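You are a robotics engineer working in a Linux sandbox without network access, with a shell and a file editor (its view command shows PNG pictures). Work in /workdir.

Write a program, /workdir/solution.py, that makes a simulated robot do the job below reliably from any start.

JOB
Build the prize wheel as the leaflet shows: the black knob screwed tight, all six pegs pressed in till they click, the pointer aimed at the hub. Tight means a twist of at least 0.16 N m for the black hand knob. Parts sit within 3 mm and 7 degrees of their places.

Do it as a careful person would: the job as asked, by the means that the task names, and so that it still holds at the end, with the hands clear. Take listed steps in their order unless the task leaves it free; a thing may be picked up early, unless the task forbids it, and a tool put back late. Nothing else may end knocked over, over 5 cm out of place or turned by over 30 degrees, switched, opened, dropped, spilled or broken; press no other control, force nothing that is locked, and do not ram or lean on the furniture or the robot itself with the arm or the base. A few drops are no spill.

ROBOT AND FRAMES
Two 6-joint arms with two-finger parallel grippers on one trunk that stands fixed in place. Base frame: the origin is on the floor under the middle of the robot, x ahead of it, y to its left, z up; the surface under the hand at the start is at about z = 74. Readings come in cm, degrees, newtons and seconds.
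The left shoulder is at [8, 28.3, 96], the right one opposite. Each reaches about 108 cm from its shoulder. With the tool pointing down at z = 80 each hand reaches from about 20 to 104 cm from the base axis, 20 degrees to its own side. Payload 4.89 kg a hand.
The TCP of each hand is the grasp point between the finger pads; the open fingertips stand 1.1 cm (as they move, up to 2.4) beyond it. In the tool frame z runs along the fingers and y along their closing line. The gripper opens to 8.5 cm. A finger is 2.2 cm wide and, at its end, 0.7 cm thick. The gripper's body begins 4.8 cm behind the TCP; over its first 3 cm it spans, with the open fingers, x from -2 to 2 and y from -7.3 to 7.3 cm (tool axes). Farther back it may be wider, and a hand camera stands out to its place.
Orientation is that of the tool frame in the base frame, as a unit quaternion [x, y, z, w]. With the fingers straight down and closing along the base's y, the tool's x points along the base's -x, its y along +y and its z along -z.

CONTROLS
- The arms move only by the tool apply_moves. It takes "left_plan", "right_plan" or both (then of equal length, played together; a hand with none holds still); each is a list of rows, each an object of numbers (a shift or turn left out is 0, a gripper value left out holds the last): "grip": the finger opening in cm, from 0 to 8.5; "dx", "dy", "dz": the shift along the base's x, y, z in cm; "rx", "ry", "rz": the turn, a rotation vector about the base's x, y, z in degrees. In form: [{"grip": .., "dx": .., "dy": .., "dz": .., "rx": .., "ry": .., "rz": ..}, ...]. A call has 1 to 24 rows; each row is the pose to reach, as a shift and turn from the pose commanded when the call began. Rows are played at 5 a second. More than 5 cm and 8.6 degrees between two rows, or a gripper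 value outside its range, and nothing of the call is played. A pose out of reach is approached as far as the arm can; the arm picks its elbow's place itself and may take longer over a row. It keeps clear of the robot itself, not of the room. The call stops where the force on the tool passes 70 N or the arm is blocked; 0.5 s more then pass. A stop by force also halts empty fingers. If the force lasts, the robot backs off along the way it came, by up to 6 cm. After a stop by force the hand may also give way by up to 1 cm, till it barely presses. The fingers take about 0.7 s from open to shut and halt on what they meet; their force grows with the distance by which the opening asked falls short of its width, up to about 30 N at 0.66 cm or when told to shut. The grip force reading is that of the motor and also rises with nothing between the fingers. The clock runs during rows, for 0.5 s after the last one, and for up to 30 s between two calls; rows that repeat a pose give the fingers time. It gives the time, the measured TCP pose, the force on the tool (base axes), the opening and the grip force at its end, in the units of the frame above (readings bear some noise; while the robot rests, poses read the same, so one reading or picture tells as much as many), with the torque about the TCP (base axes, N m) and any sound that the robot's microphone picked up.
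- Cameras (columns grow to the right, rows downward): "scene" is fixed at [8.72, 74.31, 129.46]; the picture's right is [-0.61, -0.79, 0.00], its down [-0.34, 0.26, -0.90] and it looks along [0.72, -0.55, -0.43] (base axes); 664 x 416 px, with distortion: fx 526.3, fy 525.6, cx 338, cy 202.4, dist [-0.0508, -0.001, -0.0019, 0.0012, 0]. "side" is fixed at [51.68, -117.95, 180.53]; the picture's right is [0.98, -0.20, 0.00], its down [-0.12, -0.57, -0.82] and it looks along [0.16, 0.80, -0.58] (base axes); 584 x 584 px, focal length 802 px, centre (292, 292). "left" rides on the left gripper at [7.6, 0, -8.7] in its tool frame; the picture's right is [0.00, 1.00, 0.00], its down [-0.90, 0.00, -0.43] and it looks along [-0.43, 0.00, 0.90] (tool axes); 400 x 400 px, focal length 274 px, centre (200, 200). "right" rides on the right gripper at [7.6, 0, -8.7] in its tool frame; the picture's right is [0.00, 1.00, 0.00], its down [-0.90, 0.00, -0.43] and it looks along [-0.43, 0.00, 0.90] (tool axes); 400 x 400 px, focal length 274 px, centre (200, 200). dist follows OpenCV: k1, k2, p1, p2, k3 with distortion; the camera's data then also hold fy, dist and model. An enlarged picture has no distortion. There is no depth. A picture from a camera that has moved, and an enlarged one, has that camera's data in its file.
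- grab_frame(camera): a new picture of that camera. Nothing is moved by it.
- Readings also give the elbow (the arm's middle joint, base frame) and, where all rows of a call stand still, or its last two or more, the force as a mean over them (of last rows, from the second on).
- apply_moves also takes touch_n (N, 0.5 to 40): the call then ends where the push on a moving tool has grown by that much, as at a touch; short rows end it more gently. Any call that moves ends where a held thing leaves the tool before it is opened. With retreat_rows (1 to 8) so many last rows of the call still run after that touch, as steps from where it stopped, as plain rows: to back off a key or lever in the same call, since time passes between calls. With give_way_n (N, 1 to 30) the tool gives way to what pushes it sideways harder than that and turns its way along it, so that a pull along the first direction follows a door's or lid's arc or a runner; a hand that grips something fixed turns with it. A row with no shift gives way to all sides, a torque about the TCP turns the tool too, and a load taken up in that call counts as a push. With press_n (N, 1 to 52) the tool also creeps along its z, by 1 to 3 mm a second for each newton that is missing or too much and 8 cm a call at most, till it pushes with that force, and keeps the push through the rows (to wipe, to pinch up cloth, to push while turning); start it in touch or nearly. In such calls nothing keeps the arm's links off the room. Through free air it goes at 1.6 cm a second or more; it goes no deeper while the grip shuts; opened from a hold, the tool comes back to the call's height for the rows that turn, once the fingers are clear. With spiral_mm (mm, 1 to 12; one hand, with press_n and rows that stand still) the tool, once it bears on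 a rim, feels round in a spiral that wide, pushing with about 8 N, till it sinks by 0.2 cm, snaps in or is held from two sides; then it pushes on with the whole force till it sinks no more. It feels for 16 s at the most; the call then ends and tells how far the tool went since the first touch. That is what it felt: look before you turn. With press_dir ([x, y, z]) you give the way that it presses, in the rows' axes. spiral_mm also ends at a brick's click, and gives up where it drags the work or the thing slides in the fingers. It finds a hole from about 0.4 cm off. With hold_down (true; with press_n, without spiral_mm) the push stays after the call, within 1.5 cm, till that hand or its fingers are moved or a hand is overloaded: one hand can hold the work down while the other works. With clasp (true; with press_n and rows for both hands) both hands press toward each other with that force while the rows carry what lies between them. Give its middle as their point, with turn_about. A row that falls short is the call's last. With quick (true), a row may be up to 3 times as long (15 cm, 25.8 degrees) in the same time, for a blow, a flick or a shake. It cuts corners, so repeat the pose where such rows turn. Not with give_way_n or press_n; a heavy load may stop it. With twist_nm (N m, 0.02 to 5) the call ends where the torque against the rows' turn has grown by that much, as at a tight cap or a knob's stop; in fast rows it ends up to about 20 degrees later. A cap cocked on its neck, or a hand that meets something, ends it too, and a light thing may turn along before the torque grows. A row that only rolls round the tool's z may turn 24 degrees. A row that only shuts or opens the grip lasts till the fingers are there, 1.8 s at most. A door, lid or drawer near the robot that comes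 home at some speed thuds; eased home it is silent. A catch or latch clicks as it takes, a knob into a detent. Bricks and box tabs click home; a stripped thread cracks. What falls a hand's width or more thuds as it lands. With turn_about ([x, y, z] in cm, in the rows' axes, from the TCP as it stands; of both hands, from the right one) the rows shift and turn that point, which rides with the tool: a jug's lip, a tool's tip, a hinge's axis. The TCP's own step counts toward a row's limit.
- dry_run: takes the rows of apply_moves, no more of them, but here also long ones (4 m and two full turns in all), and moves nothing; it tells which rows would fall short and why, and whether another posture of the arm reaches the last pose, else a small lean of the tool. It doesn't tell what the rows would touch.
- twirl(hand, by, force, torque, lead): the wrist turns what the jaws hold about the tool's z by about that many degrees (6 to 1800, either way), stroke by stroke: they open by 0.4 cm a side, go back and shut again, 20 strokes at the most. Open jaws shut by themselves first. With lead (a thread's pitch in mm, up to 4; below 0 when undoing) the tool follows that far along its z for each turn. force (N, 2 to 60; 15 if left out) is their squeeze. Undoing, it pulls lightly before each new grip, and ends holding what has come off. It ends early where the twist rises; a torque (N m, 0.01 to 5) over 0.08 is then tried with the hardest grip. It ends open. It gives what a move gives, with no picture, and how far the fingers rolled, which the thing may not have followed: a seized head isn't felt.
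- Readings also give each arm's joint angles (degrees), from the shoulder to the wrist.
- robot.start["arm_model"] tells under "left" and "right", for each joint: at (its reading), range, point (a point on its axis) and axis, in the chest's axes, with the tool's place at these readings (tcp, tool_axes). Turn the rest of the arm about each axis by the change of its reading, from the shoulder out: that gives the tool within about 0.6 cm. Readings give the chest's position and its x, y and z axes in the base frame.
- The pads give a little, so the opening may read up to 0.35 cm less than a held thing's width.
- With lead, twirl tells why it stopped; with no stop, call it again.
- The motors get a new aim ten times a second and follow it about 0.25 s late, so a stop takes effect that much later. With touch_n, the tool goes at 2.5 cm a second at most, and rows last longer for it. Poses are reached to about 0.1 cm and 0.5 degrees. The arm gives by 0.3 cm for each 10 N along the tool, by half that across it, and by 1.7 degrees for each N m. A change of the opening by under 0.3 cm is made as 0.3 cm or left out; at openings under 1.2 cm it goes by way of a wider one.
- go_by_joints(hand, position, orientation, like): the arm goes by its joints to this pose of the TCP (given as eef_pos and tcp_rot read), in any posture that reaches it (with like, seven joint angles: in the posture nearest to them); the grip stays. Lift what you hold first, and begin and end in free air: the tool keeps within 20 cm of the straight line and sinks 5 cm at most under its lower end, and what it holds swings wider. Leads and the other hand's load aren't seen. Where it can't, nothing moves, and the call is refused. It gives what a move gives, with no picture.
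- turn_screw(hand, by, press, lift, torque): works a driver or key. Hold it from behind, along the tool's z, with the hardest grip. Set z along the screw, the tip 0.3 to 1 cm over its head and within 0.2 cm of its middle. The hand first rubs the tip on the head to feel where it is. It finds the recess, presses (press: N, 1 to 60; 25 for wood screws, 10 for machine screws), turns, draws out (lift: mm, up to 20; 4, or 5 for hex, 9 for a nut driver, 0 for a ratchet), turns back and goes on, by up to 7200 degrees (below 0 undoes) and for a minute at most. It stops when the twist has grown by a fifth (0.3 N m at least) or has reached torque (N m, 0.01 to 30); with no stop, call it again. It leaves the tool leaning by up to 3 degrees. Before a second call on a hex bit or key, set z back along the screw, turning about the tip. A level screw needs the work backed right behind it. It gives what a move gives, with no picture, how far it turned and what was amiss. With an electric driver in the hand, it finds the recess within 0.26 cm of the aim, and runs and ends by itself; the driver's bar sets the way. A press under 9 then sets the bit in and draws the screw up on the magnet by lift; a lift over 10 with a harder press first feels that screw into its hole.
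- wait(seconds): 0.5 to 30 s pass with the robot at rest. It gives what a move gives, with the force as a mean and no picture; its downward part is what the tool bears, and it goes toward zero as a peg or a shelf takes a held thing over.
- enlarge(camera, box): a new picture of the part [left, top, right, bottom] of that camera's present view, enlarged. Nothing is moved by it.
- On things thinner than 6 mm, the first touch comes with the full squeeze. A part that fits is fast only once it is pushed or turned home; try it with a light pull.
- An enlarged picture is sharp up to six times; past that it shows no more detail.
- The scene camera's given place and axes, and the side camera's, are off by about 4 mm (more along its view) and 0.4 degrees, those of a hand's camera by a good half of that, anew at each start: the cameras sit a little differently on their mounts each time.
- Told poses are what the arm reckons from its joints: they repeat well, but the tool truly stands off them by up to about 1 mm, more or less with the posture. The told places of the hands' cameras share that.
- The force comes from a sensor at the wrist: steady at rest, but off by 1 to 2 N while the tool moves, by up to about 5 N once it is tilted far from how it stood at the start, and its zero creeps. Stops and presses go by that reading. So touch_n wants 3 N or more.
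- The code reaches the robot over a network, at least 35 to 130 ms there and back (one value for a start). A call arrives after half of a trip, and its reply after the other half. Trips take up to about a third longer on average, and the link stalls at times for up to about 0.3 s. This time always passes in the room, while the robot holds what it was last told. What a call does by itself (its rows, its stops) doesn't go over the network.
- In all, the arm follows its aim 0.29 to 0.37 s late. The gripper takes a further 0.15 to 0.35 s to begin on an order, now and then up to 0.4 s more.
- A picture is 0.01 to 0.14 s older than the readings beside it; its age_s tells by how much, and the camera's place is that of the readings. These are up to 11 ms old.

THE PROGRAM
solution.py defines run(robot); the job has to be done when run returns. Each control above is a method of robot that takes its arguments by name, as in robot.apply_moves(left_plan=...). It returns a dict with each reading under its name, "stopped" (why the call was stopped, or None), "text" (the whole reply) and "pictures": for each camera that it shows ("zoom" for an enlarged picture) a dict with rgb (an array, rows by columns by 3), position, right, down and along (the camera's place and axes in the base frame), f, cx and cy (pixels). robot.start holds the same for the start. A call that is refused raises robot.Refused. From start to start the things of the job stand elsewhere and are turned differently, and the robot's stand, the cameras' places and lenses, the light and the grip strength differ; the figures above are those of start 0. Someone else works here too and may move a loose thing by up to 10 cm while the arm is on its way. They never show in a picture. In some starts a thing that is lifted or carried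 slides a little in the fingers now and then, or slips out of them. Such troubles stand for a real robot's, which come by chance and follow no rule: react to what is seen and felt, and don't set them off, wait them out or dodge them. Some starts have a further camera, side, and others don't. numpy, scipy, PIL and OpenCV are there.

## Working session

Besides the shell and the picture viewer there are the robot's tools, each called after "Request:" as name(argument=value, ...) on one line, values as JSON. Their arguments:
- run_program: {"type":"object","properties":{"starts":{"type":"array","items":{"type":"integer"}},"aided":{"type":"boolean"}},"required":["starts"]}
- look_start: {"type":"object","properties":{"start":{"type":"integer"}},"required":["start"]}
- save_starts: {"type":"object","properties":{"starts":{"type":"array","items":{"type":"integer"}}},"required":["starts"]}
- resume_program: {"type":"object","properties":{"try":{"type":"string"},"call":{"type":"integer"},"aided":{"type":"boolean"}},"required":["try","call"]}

Start 0 reads:
time_s: 0.0
left_eef_pos: [62.15, 36.74, 103.97]
left_tcp_rot: [0.0, 1.0, 0.0, 0.0]
left_wrist_force: [0.0, 0.0, 0.0]
left_torque: [0.0, 0.0, 0.0]
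left_opening: 8.52
left_finger_force: 0.0
left_joint angles: [-8.4, 9.2, 0.0, 95.2, 104.4, 90.0, -8.4]
left_elbow: [12.9, 42.29, 137.91]
right_eef_pos: [67.11, -18.49, 103.72]
right_tcp_rot: [0.0, 1.0, 0.0, 0.0]
right_wrist_force: [0.0, 0.0, 0.0]
right_torque: [0.0, 0.0, 0.0]
right_opening: 8.52
right_finger_force: 0.0
right_joint angles: [9.2, 21.6, 0.0, 79.6, 101.2, 90.0, 9.2]
right_elbow: [21.3, -38.8, 135.48]
chest position: [-0.01, -0.01, 96.0]
chest axes: [[1.0, 0.0, 0.0], [0.0, 1.0, 0.0], [0.0, 0.0, 1.0]]
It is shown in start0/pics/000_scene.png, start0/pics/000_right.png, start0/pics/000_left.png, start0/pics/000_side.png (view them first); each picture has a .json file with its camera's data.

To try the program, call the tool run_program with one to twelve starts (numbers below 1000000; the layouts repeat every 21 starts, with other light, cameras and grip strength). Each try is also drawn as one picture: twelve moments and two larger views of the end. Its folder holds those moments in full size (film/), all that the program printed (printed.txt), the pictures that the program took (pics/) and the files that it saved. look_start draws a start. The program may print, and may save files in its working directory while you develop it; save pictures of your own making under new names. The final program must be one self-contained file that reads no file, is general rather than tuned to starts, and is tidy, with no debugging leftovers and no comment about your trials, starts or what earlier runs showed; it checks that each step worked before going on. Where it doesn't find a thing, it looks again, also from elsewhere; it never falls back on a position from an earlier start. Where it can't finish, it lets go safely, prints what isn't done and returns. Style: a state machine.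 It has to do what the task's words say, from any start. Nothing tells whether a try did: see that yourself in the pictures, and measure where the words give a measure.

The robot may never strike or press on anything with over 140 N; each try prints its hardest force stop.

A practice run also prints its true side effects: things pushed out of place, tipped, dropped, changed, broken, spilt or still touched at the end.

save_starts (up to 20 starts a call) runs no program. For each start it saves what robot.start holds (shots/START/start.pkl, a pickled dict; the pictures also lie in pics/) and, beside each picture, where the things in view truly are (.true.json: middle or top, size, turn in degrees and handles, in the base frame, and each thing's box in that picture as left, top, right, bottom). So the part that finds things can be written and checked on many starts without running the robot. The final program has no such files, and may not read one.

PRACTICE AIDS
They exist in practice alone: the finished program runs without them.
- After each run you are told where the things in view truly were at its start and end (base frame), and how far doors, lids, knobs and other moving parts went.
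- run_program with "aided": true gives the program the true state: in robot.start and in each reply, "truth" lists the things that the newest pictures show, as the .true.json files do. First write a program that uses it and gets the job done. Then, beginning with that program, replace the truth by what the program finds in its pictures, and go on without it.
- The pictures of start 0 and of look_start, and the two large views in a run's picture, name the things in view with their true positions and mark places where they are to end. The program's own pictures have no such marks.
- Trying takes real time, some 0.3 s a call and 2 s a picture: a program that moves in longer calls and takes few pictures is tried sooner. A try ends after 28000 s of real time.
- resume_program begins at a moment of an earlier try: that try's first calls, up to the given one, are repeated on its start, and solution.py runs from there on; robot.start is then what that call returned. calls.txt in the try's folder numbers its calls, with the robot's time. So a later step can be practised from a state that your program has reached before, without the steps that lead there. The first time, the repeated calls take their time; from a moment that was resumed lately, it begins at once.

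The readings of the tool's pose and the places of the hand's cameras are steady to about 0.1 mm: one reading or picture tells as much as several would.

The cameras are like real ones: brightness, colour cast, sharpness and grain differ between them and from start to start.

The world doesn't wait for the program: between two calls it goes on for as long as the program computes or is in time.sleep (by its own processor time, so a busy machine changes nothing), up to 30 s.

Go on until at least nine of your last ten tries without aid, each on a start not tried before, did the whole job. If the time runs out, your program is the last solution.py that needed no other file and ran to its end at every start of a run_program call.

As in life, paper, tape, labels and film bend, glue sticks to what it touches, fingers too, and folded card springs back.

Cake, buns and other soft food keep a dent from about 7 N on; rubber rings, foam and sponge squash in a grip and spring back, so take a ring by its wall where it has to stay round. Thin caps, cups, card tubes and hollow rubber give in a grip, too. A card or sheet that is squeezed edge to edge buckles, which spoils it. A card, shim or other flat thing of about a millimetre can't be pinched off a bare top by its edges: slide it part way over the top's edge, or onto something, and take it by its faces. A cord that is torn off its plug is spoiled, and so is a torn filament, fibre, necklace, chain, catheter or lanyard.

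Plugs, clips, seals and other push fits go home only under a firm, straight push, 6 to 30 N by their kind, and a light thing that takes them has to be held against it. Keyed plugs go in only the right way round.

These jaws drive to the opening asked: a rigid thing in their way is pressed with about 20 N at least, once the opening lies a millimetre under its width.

```bash
cd /workdir; ls -laR . | head -50; cat start0/pics/*.json; nproc; free -g; python3 -V; pip list 2>/dev/null | head -50
```

```text
.:
total 16
drwxr-xr-x  4 agent agent 4096 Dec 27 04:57 .
drwxr-xr-x 22 root  root  4096 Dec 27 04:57 ..
drwxr-xr-x  2 agent agent 4096 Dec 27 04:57 pics
drwxr-xr-x  3 agent agent 4096 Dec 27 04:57 start0

./pics:
total 8
drwxr-xr-x 2 agent agent 4096 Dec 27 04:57 .
drwxr-xr-x 4 agent agent 4096 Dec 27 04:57 ..

./start0:
total 12
drwxr-xr-x 3 agent agent 4096 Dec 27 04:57 .
drwxr-xr-x 4 agent agent 4096 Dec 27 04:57 ..
drwxr-xr-x 2 agent agent 4096 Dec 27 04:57 pics

./start0/pics:
total 1248
drwxr-xr-x 2 agent agent   4096 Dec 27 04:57 .
drwxr-xr-x 3 agent agent   4096 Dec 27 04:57 ..
-rw-r--r-- 1 agent agent    193 Jan  1  1970 000_left.json
-rw-r--r-- 1 agent agent 229400 Jan  1  1970 000_left.png
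-rw-r--r-- 1 agent agent    195 Jan  1  1970 000_right.json
-rw-r--r-- 1 agent agent 184199 Jan  1  1970 000_right.png
-rw-r--r-- 1 agent agent    274 Jan  1  1970 000_scene.json
-rw-r--r-- 1 agent agent 399135 Jan  1  1970 000_scene.png
-rw-r--r-- 1 agent agent    196 Jan  1  1970 000_side.json
-rw-r--r-- 1 agent agent 432715 Jan  1  1970 000_side.png
{"position": [54.66, 36.68, 112.61], "right": [-0.0009, 1.0, -0.0016], "down": [0.903, 0.0015, 0.4296], "along": [0.4296, -0.0011, -0.903], "f": 274.3, "cx": 200.0, "cy": 200.0, "age_s": 0.098}{"position": [59.52, -18.48, 112.35], "right": [-0.0004, 1.0, -0.0005], "down": [0.9025, 0.0006, 0.4306], "along": [0.4306, -0.0003, -0.9025], "f": 274.3, "cx": 200.0, "cy": 200.0, "age_s": 0.12}{"position": [8.72, 74.31, 129.46], "right": [-0.6086, -0.7935, 0.0], "down": [-0.3424, 0.2626, -0.9021], "along": [0.7158, -0.549, -0.4315], "f": 526.3, "cx": 338.0, "cy": 202.4, "fy": 525.6, "dist": [-0.0508, -0.001, -0.0019, 0.0012, 0], "model": "radial", "age_s": 0.108}{"position": [51.68, -117.95, 180.53], "right": [0.9796, -0.201, 0.0], "down": [-0.1162, -0.566, -0.8162], "along": [0.1641, 0.7995, -0.5778], "f": 802.3, "cx": 292.0, "cy": 292.0, "age_s": 0.115}2
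               total        used        free      shared  buff/cache   available
Mem:               3           0           3           0           0           3
Swap:              0           0           0
Python 3.13.15
```

View /workdir/start0/pics/000_scene.png

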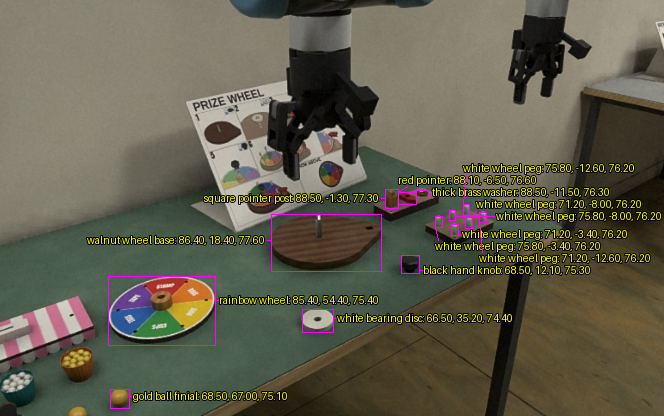

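View /workdir/start0/pics/000_right.png

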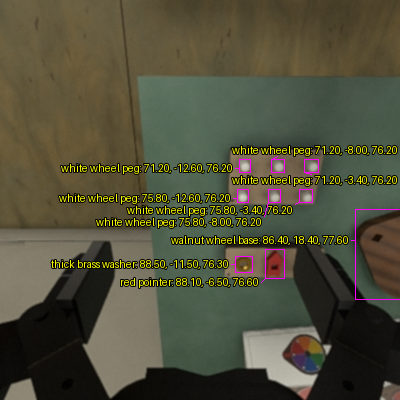

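View /workdir/start0/pics/000_left.png

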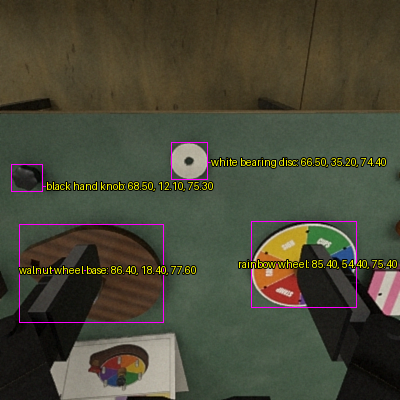

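View /workdir/start0/pics/000_side.png

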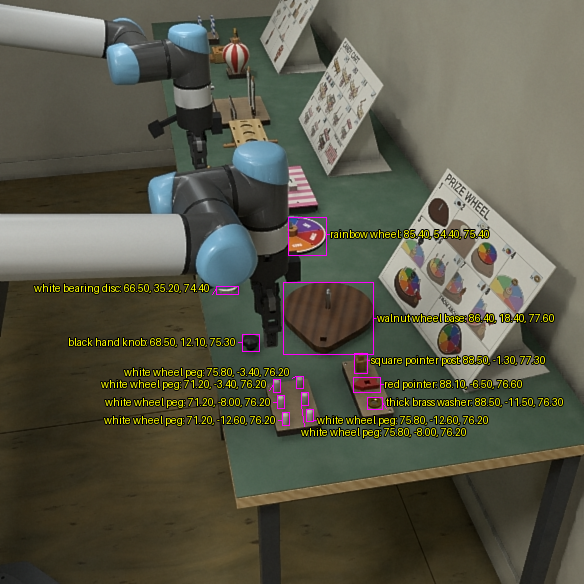

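Request:
save_starts(starts=[0,1,2,3,4,5,6,7,8,9,10,11,12,13,14,15,16,17,18,19])

```text
shots/0: start.pkl, pics/000_scene.true.json, pics/000_right.true.json, pics/000_left.true.json, pics/000_side.true.json
shots/1: start.pkl, pics/000_scene.true.json, pics/000_right.true.json, pics/000_left.true.json, pics/000_side.true.json
shots/2: start.pkl, pics/000_scene.true.json, pics/000_right.true.json, pics/000_left.true.json, pics/000_side.true.json
shots/3: start.pkl, pics/000_scene.true.json, pics/000_right.true.json, pics/000_left.true.json, pics/000_side.true.json
shots/4: start.pkl, pics/000_scene.true.json, pics/000_right.true.json, pics/000_left.true.json, pics/000_side.true.json
shots/5: start.pkl, pics/000_scene.true.json, pics/000_right.true.json, pics/000_left.true.json, pics/000_side.true.json
shots/6: start.pkl, pics/000_scene.true.json, pics/000_right.true.json, pics/000_left.true.json, pics/000_side.true.json
shots/7: start.pkl, pics/000_scene.true.json, pics/000_right.true.json, pics/000_left.true.json, pics/000_side.true.json
shots/8: start.pkl, pics/000_scene.true.json, pics/000_right.true.json, pics/000_left.true.json, pics/000_side.true.json
shots/9: start.pkl, pics/000_scene.true.json, pics/000_right.true.json, pics/000_left.true.json, pics/000_side.true.json
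shots/10: start.pkl, pics/000_scene.true.json, pics/000_right.true.json, pics/000_left.true.json, pics/000_side.true.json
shots/11: start.pkl, pics/000_scene.true.json, pics/000_right.true.json, pics/000_left.true.json, pics/000_side.true.json
shots/12: start.pkl, pics/000_scene.true.json, pics/000_right.true.json, pics/000_left.true.json, pics/000_side.true.json
shots/13: start.pkl, pics/000_scene.true.json, pics/000_right.true.json, pics/000_left.true.json, pics/000_side.true.json
shots/14: start.pkl, pics/000_scene.true.json, pics/000_right.true.json, pics/000_left.true.json, pics/000_side.true.json
shots/15: start.pkl, pics/000_scene.true.json, pics/000_right.true.json, pics/000_left.true.json, pics/000_side.true.json
shots/16: start.pkl, pics/000_scene.true.json, pics/000_right.true.json, pics/000_left.true.json, pics/000_side.true.json
shots/17: start.pkl, pics/000_scene.true.json, pics/000_right.true.json, pics/000_left.true.json, pics/000_side.true.json
shots/18: start.pkl, pics/000_scene.true.json, pics/000_right.true.json, pics/000_left.true.json, pics/000_side.true.json
shots/19: start.pkl, pics/000_scene.true.json, pics/000_right.true.json, pics/000_left.true.json, pics/000_side.true.json
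```

```bash
cd /workdir; ls -R shots | head -40; cat shots/0/pics/*scene.true.json; python3 -c "
import numpy, scipy, cv2, PIL; print(numpy.__version__, scipy.__version__, cv2.__version__, PIL.__version__)
import pickle
s=pickle.load(open('shots/0/start.pkl','rb'))
for k,v in s.items():
    if k!='pictures': print(k, ':', v)
for k,v in s['pictures'].items(): print(k, {a:(b if a!='rgb' else b.shape) for a,b in v.items()})
"
```

```text
shots:
0
1
10
11
12
13
14
15
16
17
18
19
2
3
4
5
6
7
8
9

shots/0:
pics
start.pkl

shots/0/pics:
000_left.json
000_left.png
000_left.true.json
000_right.json
000_right.png
000_right.true.json
000_scene.json
000_scene.png
000_scene.true.json
000_side.json
000_side.png
000_side.true.json

{"time_s": 0.0, "things": [{"name": "walnut wheel base", "centre": [86.4, 18.4, 77.6], "size": [23.8, 20.0, 7.2], "yaw": -108.0, "tilt": 0, "foot_top_z": [74.0, 81.2], "box": [271, 214, 381, 271]}, {"name": "white bearing disc", "centre": [66.5, 35.2, 74.4], "size": [5.2, 5.2, 0.8], "yaw": 145.0, "tilt": 0, "foot_top_z": [74.0, 74.8], "box": [302, 309, 333, 332]}, {"name": "rainbow wheel", "centre": [85.4, 54.4, 75.4], "size": [17.6, 17.6, 2.8], "yaw": 4.0, "tilt": 0, "foot_top_z": [74.0, 76.8], "box": [108, 276, 215, 345]}, {"name": "thick brass washer", "centre": [88.5, -11.5, 76.3], "size": [2.8, 2.8, 0.5], "yaw": -90.0, "tilt": 0, "foot_top_z": [76.1, 76.6], "box": [416, 190, 428, 197]}, {"name": "square pointer post", "centre": [88.5, -1.3, 77.3], "size": [2.0, 2.0, 5.2], "yaw": -90.0, "tilt": 0, "foot_top_z": [74.7, 79.9], "box": [385, 189, 398, 208]}, {"name": "red pointer", "centre": [88.1, -6.5, 76.6], "size": [5.1, 2.8, 1.0], "yaw": 0.0, "tilt": 0, "foot_top_z": [76.1, 77.1], "box": [398, 192, 416, 204]}, {"name": "white wheel peg", "centre": [71.2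, -3.4, 76.2], "size": [1.3, 1.3, 3.1], "yaw": -90.0, "tilt": 0, "foot_top_z": [74.7, 77.8], "box": [451, 224, 458, 235]}, {"name": "white wheel peg", "centre": [75.8, -3.4, 76.2], "size": [1.3, 1.3, 3.1], "yaw": -90.0, "tilt": 0, "foot_top_z": [74.7, 77.8], "box": [435, 216, 442, 227]}, {"name": "white wheel peg", "centre": [71.2, -8.0, 76.2], "size": [1.3, 1.3, 3.1], "yaw": -90.0, "tilt": 0, "foot_top_z": [74.7, 77.8], "box": [465, 217, 472, 228]}, {"name": "white wheel peg", "centre": [75.8, -8.0, 76.2], "size": [1.3, 1.3, 3.1], "yaw": -90.0, "tilt": 0, "foot_top_z": [74.7, 77.8], "box": [449, 210, 455, 220]}, {"name": "white wheel peg", "centre": [71.2, -12.6, 76.2], "size": [1.3, 1.3, 3.1], "yaw": -90.0, "tilt": 0, "foot_top_z": [74.7, 77.8], "box": [479, 212, 486, 222]}, {"name": "white wheel peg", "centre": [75.8, -12.6, 76.2], "size": [1.3, 1.3, 3.1], "yaw": -90.0, "tilt": 0, "foot_top_z": [74.7, 77.8], "box": [463, 204, 469, 215]}, {"name": "black hand knob", "centre": [68.5, 12.1, 75.3], "size": [3.5, 3.5, 2.6], "yaw": -141.0, "tilt": 0, "foot_top_z": [74.0, 76.6], "box": [401, 255, 419, 273]}, {"name": "gold ball finial", "centre": [68.5, 67.0, 75.1], "size": [2.3, 2.3, 2.2], "yaw": -90.0, "tilt": 0, "foot_top_z": [74.0, 76.2], "box": [110, 389, 129, 408]}]}2.3.5 1.16.1 4.12.0 12.3.0
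stopped : None
text : time_s: 0.0
left_eef_pos: [62.15, 36.74, 103.97]
left_tcp_rot: [0.0, 1.0, 0.0, 0.0]
left_wrist_force: [0.0, 0.0, 0.0]
left_torque: [0.0, 0.0, 0.0]
left_opening: 8.52
left_finger_force: 0.0
left_joint angles: [-8.4, 9.2, 0.0, 95.2, 104.4, 90.0, -8.4]
left_elbow: [12.9, 42.29, 137.91]
right_eef_pos: [67.11, -18.49, 103.72]
right_tcp_rot: [0.0, 1.0, 0.0, 0.0]
right_wrist_force: [0.0, 0.0, 0.0]
right_torque: [0.0, 0.0, 0.0]
right_opening: 8.52
right_finger_force: 0.0
right_joint angles: [9.2, 21.6, 0.0, 79.6, 101.2, 90.0, 9.2]
right_elbow: [21.3, -38.8, 135.48]
chest position: [-0.01, -0.01, 96.0]
chest axes: [[1.0, 0.0, 0.0], [0.0, 1.0, 0.0], [0.0, 0.0, 1.0]]
time_s : 0.0
left_eef_pos : [62.15, 36.74, 103.97]
left_tcp_rot : [0.0, 1.0, 0.0, 0.0]
left_wrist_force : [0.0, 0.0, 0.0]
left_torque : [0.0, 0.0, 0.0]
left_opening : 8.52
left_finger_force : 0.0
left_joint angles : [-8.4, 9.2, 0.0, 95.2, 104.4, 90.0, -8.4]
left_elbow : [12.9, 42.29, 137.91]
right_eef_pos : [67.11, -18.49, 103.72]
right_tcp_rot : [0.0, 1.0, 0.0, 0.0]
right_wrist_force : [0.0, 0.0, 0.0]
right_torque : [0.0, 0.0, 0.0]
right_opening : 8.52
right_finger_force : 0.0
right_joint angles : [9.2, 21.6, 0.0, 79.6, 101.2, 90.0, 9.2]
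right_elbow : [21.3, -38.8, 135.48]
chest position : [-0.01, -0.01, 96.0]
chest axes : [[1.0, 0.0, 0.0], [0.0, 1.0, 0.0], [0.0, 0.0, 1.0]]
arm_model : {'left': {'at': [-8.41, 9.25, 0.0, 95.17, 104.36, 89.96, -8.38], 'range': [[-170.0, 170.0], [-95.0, 112.0], [0.0, 0.0], [2.0, 164.0], [-66.0, 273.0], [-170.0, 170.0], [-175.0, 175.0]], 'point': [[6.0, 42.0, 0.0], [8.02, 28.35, 0.0], [8.02, 28.35, 0.0], [12.86, 42.31, 41.95], [50.42, 47.86, 32.19], [52.27, 35.29, 32.19], [62.16, 36.75, 22.18]], 'axis': [[0.0, 0.0, -1.0], [-0.1462, 0.9892, 0.0], [0.0, 0.0, 0.0], [-0.1462, 0.9892, 0.0], [0.1462, -0.9892, 0.0], [0.9892, 0.1462, -0.0009], [0.0008, 0.0008, 1.0]], 'slides': [False, False, False, False, False, False, False], 'tcp': [62.15, 36.74, 7.98], 'tool_axes': [[-1.0, -0.0005, 0.0008], [-0.0005, 1.0, -0.0008], [-0.0008, -0.0008, -1.0]]}, 'right': {'at': [9.24, 21.59, 0.0, 79.6, 101.2, 90.0, 9.24], 'range': [[-170.0, 170.0], [-95.0, 112.0], [0.0, 0.0], [2.0, 164.0], [-66.0, 273.0], [-170.0, 170.0], [-175.0, 175.0]], 'point': [[6.0, -42.0, 0.0], [3.78, -28.38, 0.0], [3.78, -28.38, 0.0], [21.32, -38.8, 39.52], [59.28, -32.62, 31.91], [57.24, -20.09, 31.91], [67.11, -18.48, 21.91]], 'axis': [[0.0, 0.0, 1.0], [-0.1606, 0.987, 0.0], [0.0, 0.0, 0.0], [-0.1606, 0.987, 0.0], [0.1606, -0.987, 0.0], [-0.987, -0.1606, -0.0002], [0.0002, 0.0001, -1.0]], 'slides': [False, False, False, False, False, False, False], 'tcp': [67.11, -18.48, 7.71], 'tool_axes': [[-1.0, 0.0, -0.0002], [0.0, 1.0, 0.0001], [0.0002, 0.0001, -1.0]]}}
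scene {'position': array([  8.72,  74.31, 129.46]), 'right': array([-0.6086, -0.7935,  0.    ]), 'down': array([-0.3424,  0.2626, -0.9021]), 'along': array([ 0.7158, -0.549 , -0.4315]), 'f': 526.3, 'cx': 338.0, 'cy': 202.4, 'fy': 525.6, 'dist': array([-0.0508, -0.001 , -0.0019,  0.0012,  0.    ]), 'model': 'radial', 'age_s': 0.108, 'rgb': (416, 664, 3)}
right {'position': array([ 59.52, -18.48, 112.35]), 'right': array([-4.e-04,  1.e+00, -5.e-04]), 'down': array([9.025e-01, 6.000e-04, 4.306e-01]), 'along': array([ 4.306e-01, -3.000e-04, -9.025e-01]), 'f': 274.3, 'cx': 200.0, 'cy': 200.0, 'age_s': 0.12, 'rgb': (400, 400, 3)}
left {'position': array([ 54.66,  36.68, 112.61]), 'right': array([-9.0e-04,  1.0e+00, -1.6e-03]), 'down': array([0.903 , 0.0015, 0.4296]), 'along': array([ 0.4296, -0.0011, -0.903 ]), 'f': 274.3, 'cx': 200.0, 'cy': 200.0, 'age_s': 0.098, 'rgb': (400, 400, 3)}
side {'position': array([  51.68, -117.95,  180.53]), 'right': array([ 0.9796, -0.201 ,  0.    ]), 'down': array([-0.1162, -0.566 , -0.8162]), 'along': array([ 0.1641,  0.7995, -0.5778]), 'f': 802.3, 'cx': 292.0, 'cy': 292.0, 'age_s': 0.115, 'rgb': (584, 584, 3)}
```

```bash
cd /workdir; mkdir -p dev; cat > dev/mont.py <<'E'
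import pickle, numpy as np, cv2, json, sys
from PIL import Image
def S(i): return pickle.load(open(f'/workdir/shots/{i}/start.pkl','rb'))
for part,rng in enumerate([range(0,6),range(6,12),range(12,18),range(18,20)]):
    rows=[]
    for i in rng:
        s=S(i); p=s['pictures']
        ims=[]
        for c in ['scene','right','left','side']:
            if c in p:
                im=p[c]['rgb']; h=300; im=cv2.resize(im,(int(im.shape[1]*h/im.shape[0]),h),interpolation=cv2.INTER_AREA)
            else: im=np.zeros((300,300,3),np.uint8)
            ims.append(im)
        r=np.hstack(ims); r=np.pad(r,((0,0),(0,max(0,1450-r.shape[1])),(0,0)))[:,:1450].copy()
        cv2.putText(r,str(i),(5,25),0,1,(255,255,0),2)
        rows.append(r)
    Image.fromarray(np.vstack(rows)).save(f'/workdir/dev/m{part}.png')
for i in range(20):
    s=S(i)
    print('==',i,list(s['pictures']),s['left_eef_pos'],s['right_eef_pos'],s['chest position'],s['left_tcp_rot'],s['right_tcp_rot'])
    T={}
    for c in s['pictures']:
        for t in json.load(open(f'/workdir/shots/{i}/pics/000_{c}.true.json'))['things']:
            T[(t['name'],tuple(t['centre']))]=t
    for k,t in sorted(T.items()):
        print('   ',t['name'],t['centre'],t['size'],t['yaw'],t['foot_top_z'])
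E
python3 dev/mont.py > dev/all.txt; head -80 dev/all.txt; grep '==' dev/all.txt
```

```text
== 0 ['scene', 'right', 'left', 'side'] [62.15, 36.74, 103.97] [67.11, -18.49, 103.72] [-0.01, -0.01, 96.0] [0.0, 1.0, 0.0, 0.0] [0.0, 1.0, 0.0, 0.0]
    black hand knob [68.5, 12.1, 75.3] [3.5, 3.5, 2.6] -141.0 [74.0, 76.6]
    gold ball finial [68.5, 67.0, 75.1] [2.3, 2.3, 2.2] -90.0 [74.0, 76.2]
    rainbow wheel [85.4, 54.4, 75.4] [17.6, 17.6, 2.8] 4.0 [74.0, 76.8]
    red pointer [88.1, -6.5, 76.6] [5.1, 2.8, 1.0] 0.0 [76.1, 77.1]
    square pointer post [88.5, -1.3, 77.3] [2.0, 2.0, 5.2] -90.0 [74.7, 79.9]
    thick brass washer [88.5, -11.5, 76.3] [2.8, 2.8, 0.5] -90.0 [76.1, 76.6]
    walnut wheel base [86.4, 18.4, 77.6] [23.8, 20.0, 7.2] -108.0 [74.0, 81.2]
    white bearing disc [66.5, 35.2, 74.4] [5.2, 5.2, 0.8] 145.0 [74.0, 74.8]
    white wheel peg [71.2, -12.6, 76.2] [1.3, 1.3, 3.1] -90.0 [74.7, 77.8]
    white wheel peg [71.2, -8.0, 76.2] [1.3, 1.3, 3.1] -90.0 [74.7, 77.8]
    white wheel peg [71.2, -3.4, 76.2] [1.3, 1.3, 3.1] -90.0 [74.7, 77.8]
    white wheel peg [75.8, -12.6, 76.2] [1.3, 1.3, 3.1] -90.0 [74.7, 77.8]
    white wheel peg [75.8, -8.0, 76.2] [1.3, 1.3, 3.1] -90.0 [74.7, 77.8]
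    white wheel peg [75.8, -3.4, 76.2] [1.3, 1.3, 3.1] -90.0 [74.7, 77.8]
== 1 ['scene', 'right', 'left', 'side'] [55.32, 23.52, 99.79] [52.53, -19.54, 102.62] [-0.0, -0.0, 96.01] [-0.001, 1.0, 0.003, -0.002] [-0.001, 1.0, 0.0, 0.001]
    black hand knob [60.9, 3.1, 75.3] [3.5, 3.5, 2.6] -146.0 [74.0, 76.6]
    rainbow wheel [90.7, 37.7, 75.4] [17.6, 17.6, 2.8] -95.0 [74.0, 76.8]
    red pointer [88.9, -12.0, 76.6] [5.1, 2.8, 1.0] 3.0 [76.1, 77.1]
    square pointer post [88.5, -6.3, 77.3] [2.0, 2.0, 5.2] -90.0 [74.7, 79.9]
    thick brass washer [88.5, -16.5, 76.3] [2.8, 2.8, 0.5] -90.0 [76.1, 76.6]
    walnut wheel base [82.0, 11.5, 77.6] [23.8, 20.0, 7.2] -93.0 [74.0, 81.2]
    white bearing disc [68.7, 34.3, 74.4] [5.2, 5.2, 0.8] 69.0 [74.0, 74.8]
    white wheel peg [71.2, -17.6, 76.2] [1.3, 1.3, 3.1] -90.0 [74.7, 77.8]
    white wheel peg [71.2, -13.0, 76.2] [1.3, 1.3, 3.1] -90.0 [74.7, 77.8]
    white wheel peg [71.2, -8.4, 76.2] [1.3, 1.3, 3.1] -90.0 [74.7, 77.8]
    white wheel peg [75.8, -17.6, 76.2] [1.3, 1.3, 3.1] -90.0 [74.7, 77.8]
    white wheel peg [75.8, -13.0, 76.2] [1.3, 1.3, 3.1] -90.0 [74.7, 77.8]
    white wheel peg [75.8, -8.4, 76.2] [1.3, 1.3, 3.1] -90.0 [74.7, 77.8]
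== 2 ['scene', 'right', 'left', 'side'] [62.46, 34.88, 105.52] [56.99, -20.9, 103.55] [0.01, -0.01, 96.0] [-0.001, 1.0, 0.0, -0.001] [0.0, 1.0, 0.0, 0.0]
    black hand knob [68.3, 15.3, 75.3] [3.5, 3.5, 2.6] -150.0 [74.0, 76.6]
    rainbow wheel [88.1, 45.7, 75.4] [17.6, 17.6, 2.8] 171.0 [74.0, 76.8]
    red pointer [88.5, -5.6, 76.6] [5.1, 2.8, 1.0] -4.0 [76.1, 77.1]
    square pointer post [88.5, -1.3, 77.3] [2.0, 2.0, 5.2] -90.0 [74.7, 79.9]
    thick brass washer [88.5, -11.5, 76.3] [2.8, 2.8, 0.5] -90.0 [76.1, 76.6]
    walnut wheel base [86.5, 15.8, 77.6] [23.8, 20.0, 7.2] -176.0 [74.0, 81.2]
    white bearing disc [73.4, 36.7, 74.4] [5.2, 5.2, 0.8] 16.0 [74.0, 74.8]
    white wheel peg [71.2, -12.6, 76.2] [1.3, 1.3, 3.1] -90.0 [74.7, 77.8]
    white wheel peg [71.2, -8.0, 76.2] [1.3, 1.3, 3.1] -90.0 [74.7, 77.8]
    white wheel peg [71.2, -3.4, 76.2] [1.3, 1.3, 3.1] -90.0 [74.7, 77.8]
    white wheel peg [75.8, -12.6, 76.2] [1.3, 1.3, 3.1] -90.0 [74.7, 77.8]
    white wheel peg [75.8, -8.0, 76.2] [1.3, 1.3, 3.1] -90.0 [74.7, 77.8]
    white wheel peg [75.8, -3.4, 76.2] [1.3, 1.3, 3.1] -90.0 [74.7, 77.8]
== 3 ['scene', 'right', 'left', 'side'] [66.47, 22.75, 105.26] [64.22, -34.44, 98.96] [-0.0, 0.02, 96.0] [0.0, 1.0, 0.0, 0.0] [0.0, 1.0, 0.0, 0.0]
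    black hand knob [68.9, 2.1, 75.3] [3.5, 3.5, 2.6] 132.0 [74.0, 76.6]
    gold ball finial [68.5, 52.0, 75.1] [2.3, 2.3, 2.2] -90.0 [74.0, 76.2]
    rainbow wheel [77.4, 30.9, 75.4] [17.6, 17.6, 2.8] 11.0 [74.0, 76.8]
    red pointer [88.1, -21.5, 76.6] [5.1, 2.8, 1.0] 0.0 [76.1, 77.1]
    square pointer post [88.5, -16.3, 77.3] [2.0, 2.0, 5.2] -90.0 [74.7, 79.9]
    thick brass washer [88.5, -25.9, 76.3] [2.8, 2.8, 0.5] -89.0 [76.1, 76.6]
    walnut wheel base [87.0, 4.1, 77.6] [23.8, 20.0, 7.2] -92.0 [74.0, 81.2]
    white bearing disc [67.1, 12.7, 74.4] [5.2, 5.2, 0.8] 119.0 [74.0, 74.8]
    white wheel peg [71.2, -27.6, 76.2] [1.3, 1.3, 3.1] -90.0 [74.7, 77.8]
    white wheel peg [71.2, -23.0, 76.2] [1.3, 1.3, 3.1] -90.0 [74.7, 77.8]
    white wheel peg [71.2, -18.4, 76.2] [1.3, 1.3, 3.1] -90.0 [74.7, 77.8]
    white wheel peg [75.8, -27.6, 76.2] [1.3, 1.3, 3.1] -90.0 [74.7, 77.8]
    white wheel peg [75.8, -23.0, 76.2] [1.3, 1.3, 3.1] -90.0 [74.7, 77.8]
    white wheel peg [75.8, -18.4, 76.2] [1.3, 1.3, 3.1] -90.0 [74.7, 77.8]
== 4 ['scene', 'right', 'left', 'side'] [56.17, 22.99, 107.91] [69.62, -31.6, 101.18] [-0.01, -0.01, 96.0] [0.0, 1.0, 0.0, 0.0] [0.001, 1.0, 0.0, 0.0]
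    black hand knob [64.2, 1.5, 75.3] [3.5, 3.5, 2.6] -34.0 [74.0, 76.6]
    rainbow wheel [77.6, 39.0, 75.4] [17.6, 17.6, 2.8] -11.0 [74.0, 76.8]
    red pointer [83.1, -16.5, 76.6] [5.1, 2.8, 1.0] 0.0 [76.1, 77.1]
    square pointer post [83.5, -11.3, 77.3] [2.0, 2.0, 5.2] -90.0 [74.7, 79.9]
    thick brass washer [83.5, -21.5, 76.3] [2.8, 2.8, 0.5] -90.0 [76.1, 76.6]
    walnut wheel base [82.7, 9.7, 77.6] [23.8, 20.0, 7.2] -100.0 [74.0, 81.2]
    white bearing disc [60.6, 33.4, 74.4] [5.2, 5.2, 0.8] 18.0 [74.0, 74.8]
    white wheel peg [66.2, -22.6, 76.2] [1.3, 1.3, 3.1] -90.0 [74.7, 77.8]
    white wheel peg [66.2, -18.0, 76.2] [1.3, 1.3, 3.1] -90.0 [74.7, 77.8]
    white wheel peg [66.2, -13.4, 76.2] [1.3, 1.3, 3.1] -90.0 [74.7, 77.8]
    white wheel peg [70.8, -22.6, 76.2] [1.3, 1.3, 3.1] -90.0 [74.7, 77.8]
    white wheel peg [70.8, -18.0, 76.2] [1.3, 1.3, 3.1] -90.0 [74.7, 77.8]
    white wheel peg [70.8, -13.4, 76.2] [1.3, 1.3, 3.1] -90.0 [74.7, 77.8]
== 5 ['scene', 'right', 'left', 'side'] [52.35, 20.08, 99.83] [61.09, -33.64, 102.22] [0.0, -0.01, 96.01] [0.0, 1.0, 0.0, 0.0] [0.0, 1.0, 0.0, 0.0]
    black hand knob [68.3, 4.4, 75.3] [3.5, 3.5, 2.6] 140.0 [74.0, 76.6]
    rainbow wheel [87.5, 37.0, 75.4] [17.6, 17.6, 2.8] -136.0 [74.0, 76.8]
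    red pointer [88.1, -16.5, 76.6] [5.1, 2.8, 1.0] 0.0 [76.1, 77.1]
    square pointer post [88.5, -11.3, 77.3] [2.0, 2.0, 5.2] -90.0 [74.7, 79.9]
    thick brass washer [88.5, -21.5, 76.3] [2.8, 2.8, 0.5] -90.0 [76.1, 76.6]
    walnut wheel base [86.5, 4.4, 77.6] [23.8, 20.0, 7.2] -98.0 [74.0, 81.2]
    white bearing disc [66.7, 32.5, 74.4] [5.2, 5.2, 0.8] -134.0 [74.0, 74.8]
== 0 ['scene', 'right', 'left', 'side'] [62.15, 36.74, 103.97] [67.11, -18.49, 103.72] [-0.01, -0.01, 96.0] [0.0, 1.0, 0.0, 0.0] [0.0, 1.0, 0.0, 0.0]
== 1 ['scene', 'right', 'left', 'side'] [55.32, 23.52, 99.79] [52.53, -19.54, 102.62] [-0.0, -0.0, 96.01] [-0.001, 1.0, 0.003, -0.002] [-0.001, 1.0, 0.0, 0.001]
== 2 ['scene', 'right', 'left', 'side'] [62.46, 34.88, 105.52] [56.99, -20.9, 103.55] [0.01, -0.01, 96.0] [-0.001, 1.0, 0.0, -0.001] [0.0, 1.0, 0.0, 0.0]
== 3 ['scene', 'right', 'left', 'side'] [66.47, 22.75, 105.26] [64.22, -34.44, 98.96] [-0.0, 0.02, 96.0] [0.0, 1.0, 0.0, 0.0] [0.0, 1.0, 0.0, 0.0]
== 4 ['scene', 'right', 'left', 'side'] [56.17, 22.99, 107.91] [69.62, -31.6, 101.18] [-0.01, -0.01, 96.0] [0.0, 1.0, 0.0, 0.0] [0.001, 1.0, 0.0, 0.0]
== 5 ['scene', 'right', 'left', 'side'] [52.35, 20.08, 99.83] [61.09, -33.64, 102.22] [0.0, -0.01, 96.01] [0.0, 1.0, 0.0, 0.0] [0.0, 1.0, 0.0, 0.0]
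== 6 ['scene', 'right', 'left', 'side'] [61.44, 12.9, 104.88] [66.4, -39.31, 103.39] [0.0, 0.0, 96.01] [0.0, 1.0, 0.0, 0.0] [-0.001, 1.0, 0.0, -0.001]
== 7 ['scene', 'right', 'left', 'side'] [55.37, 8.71, 99.52] [53.17, -28.85, 106.83] [0.01, -0.01, 96.01] [0.0, 1.0, 0.0, 0.0] [0.0, 1.0, 0.0, 0.0]
== 8 ['scene', 'right', 'left', 'side'] [55.62, 21.24, 102.71] [60.82, -19.53, 99.19] [-0.0, 0.01, 96.02] [0.0, 1.0, 0.0, 0.0] [0.001, 1.0, 0.0, 0.0]
== 9 ['scene', 'right', 'left', 'side'] [69.12, 28.6, 99.68] [59.17, -25.84, 104.39] [0.01, -0.0, 95.99] [-0.001, 1.0, 0.0, 0.0] [0.0, 1.0, 0.0, 0.0]
== 10 ['scene', 'right', 'left', 'side'] [63.76, 28.44, 99.66] [64.06, -31.57, 108.7] [-0.01, -0.0, 96.0] [-0.003, 1.0, 0.0, 0.001] [0.0, 1.0, 0.0, 0.0]
== 11 ['scene', 'right', 'left', 'side'] [66.09, 32.54, 104.7] [63.5, -28.5, 108.85] [0.01, 0.01, 96.01] [0.0, 1.0, 0.0, 0.0] [0.0, 1.0, 0.0, 0.0]
== 12 ['scene', 'right', 'left', 'side'] [69.69, 29.11, 104.26] [66.73, -29.53, 100.55] [0.0, 0.01, 96.0] [0.0, 1.0, 0.0, 0.0] [0.0, 1.0, 0.0, 0.0]
== 13 ['scene', 'right', 'left', 'side'] [53.06, 18.02, 109.5] [64.9, -29.56, 109.3] [0.01, -0.0, 96.0] [0.001, 1.0, 0.0, 0.0] [0.0, 1.0, 0.0, 0.001]
== 14 ['scene', 'right', 'left', 'side'] [63.4, 23.23, 106.75] [51.5, -32.58, 102.98] [-0.01, 0.01, 96.0] [0.0, 1.0, 0.0, 0.0] [0.0, 1.0, 0.0, 0.0]
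== 15 ['scene', 'right', 'left', 'side'] [54.17, 14.12, 100.03] [60.35, -36.46, 101.74] [0.0, 0.01, 95.99] [0.001, 1.0, 0.0, -0.001] [0.0, 1.0, -0.002, 0.001]
== 16 ['scene', 'right', 'left', 'side'] [62.59, 39.86, 101.79] [54.01, -14.93, 107.97] [-0.02, 0.0, 96.02] [0.001, 1.0, 0.0, 0.0] [0.0, 1.0, 0.0, 0.0]
== 17 ['scene', 'right', 'left', 'side'] [69.62, 22.09, 101.06] [58.15, -26.96, 106.29] [-0.02, 0.0, 95.99] [0.0, 1.0, 0.0, 0.0] [0.0, 1.0, 0.0, -0.001]
== 18 ['scene', 'right', 'left', 'side'] [60.01, 32.97, 101.08] [65.33, -19.25, 107.11] [-0.0, -0.01, 96.0] [0.0, 1.0, 0.0, 0.0] [0.0, 1.0, 0.001, 0.001]
== 19 ['scene', 'right', 'left', 'side'] [66.66, 27.42, 105.32] [51.75, -21.55, 102.75] [-0.0, -0.02, 96.01] [0.0, 1.0, 0.0, -0.001] [0.0, 1.0, 0.0, 0.0]
```

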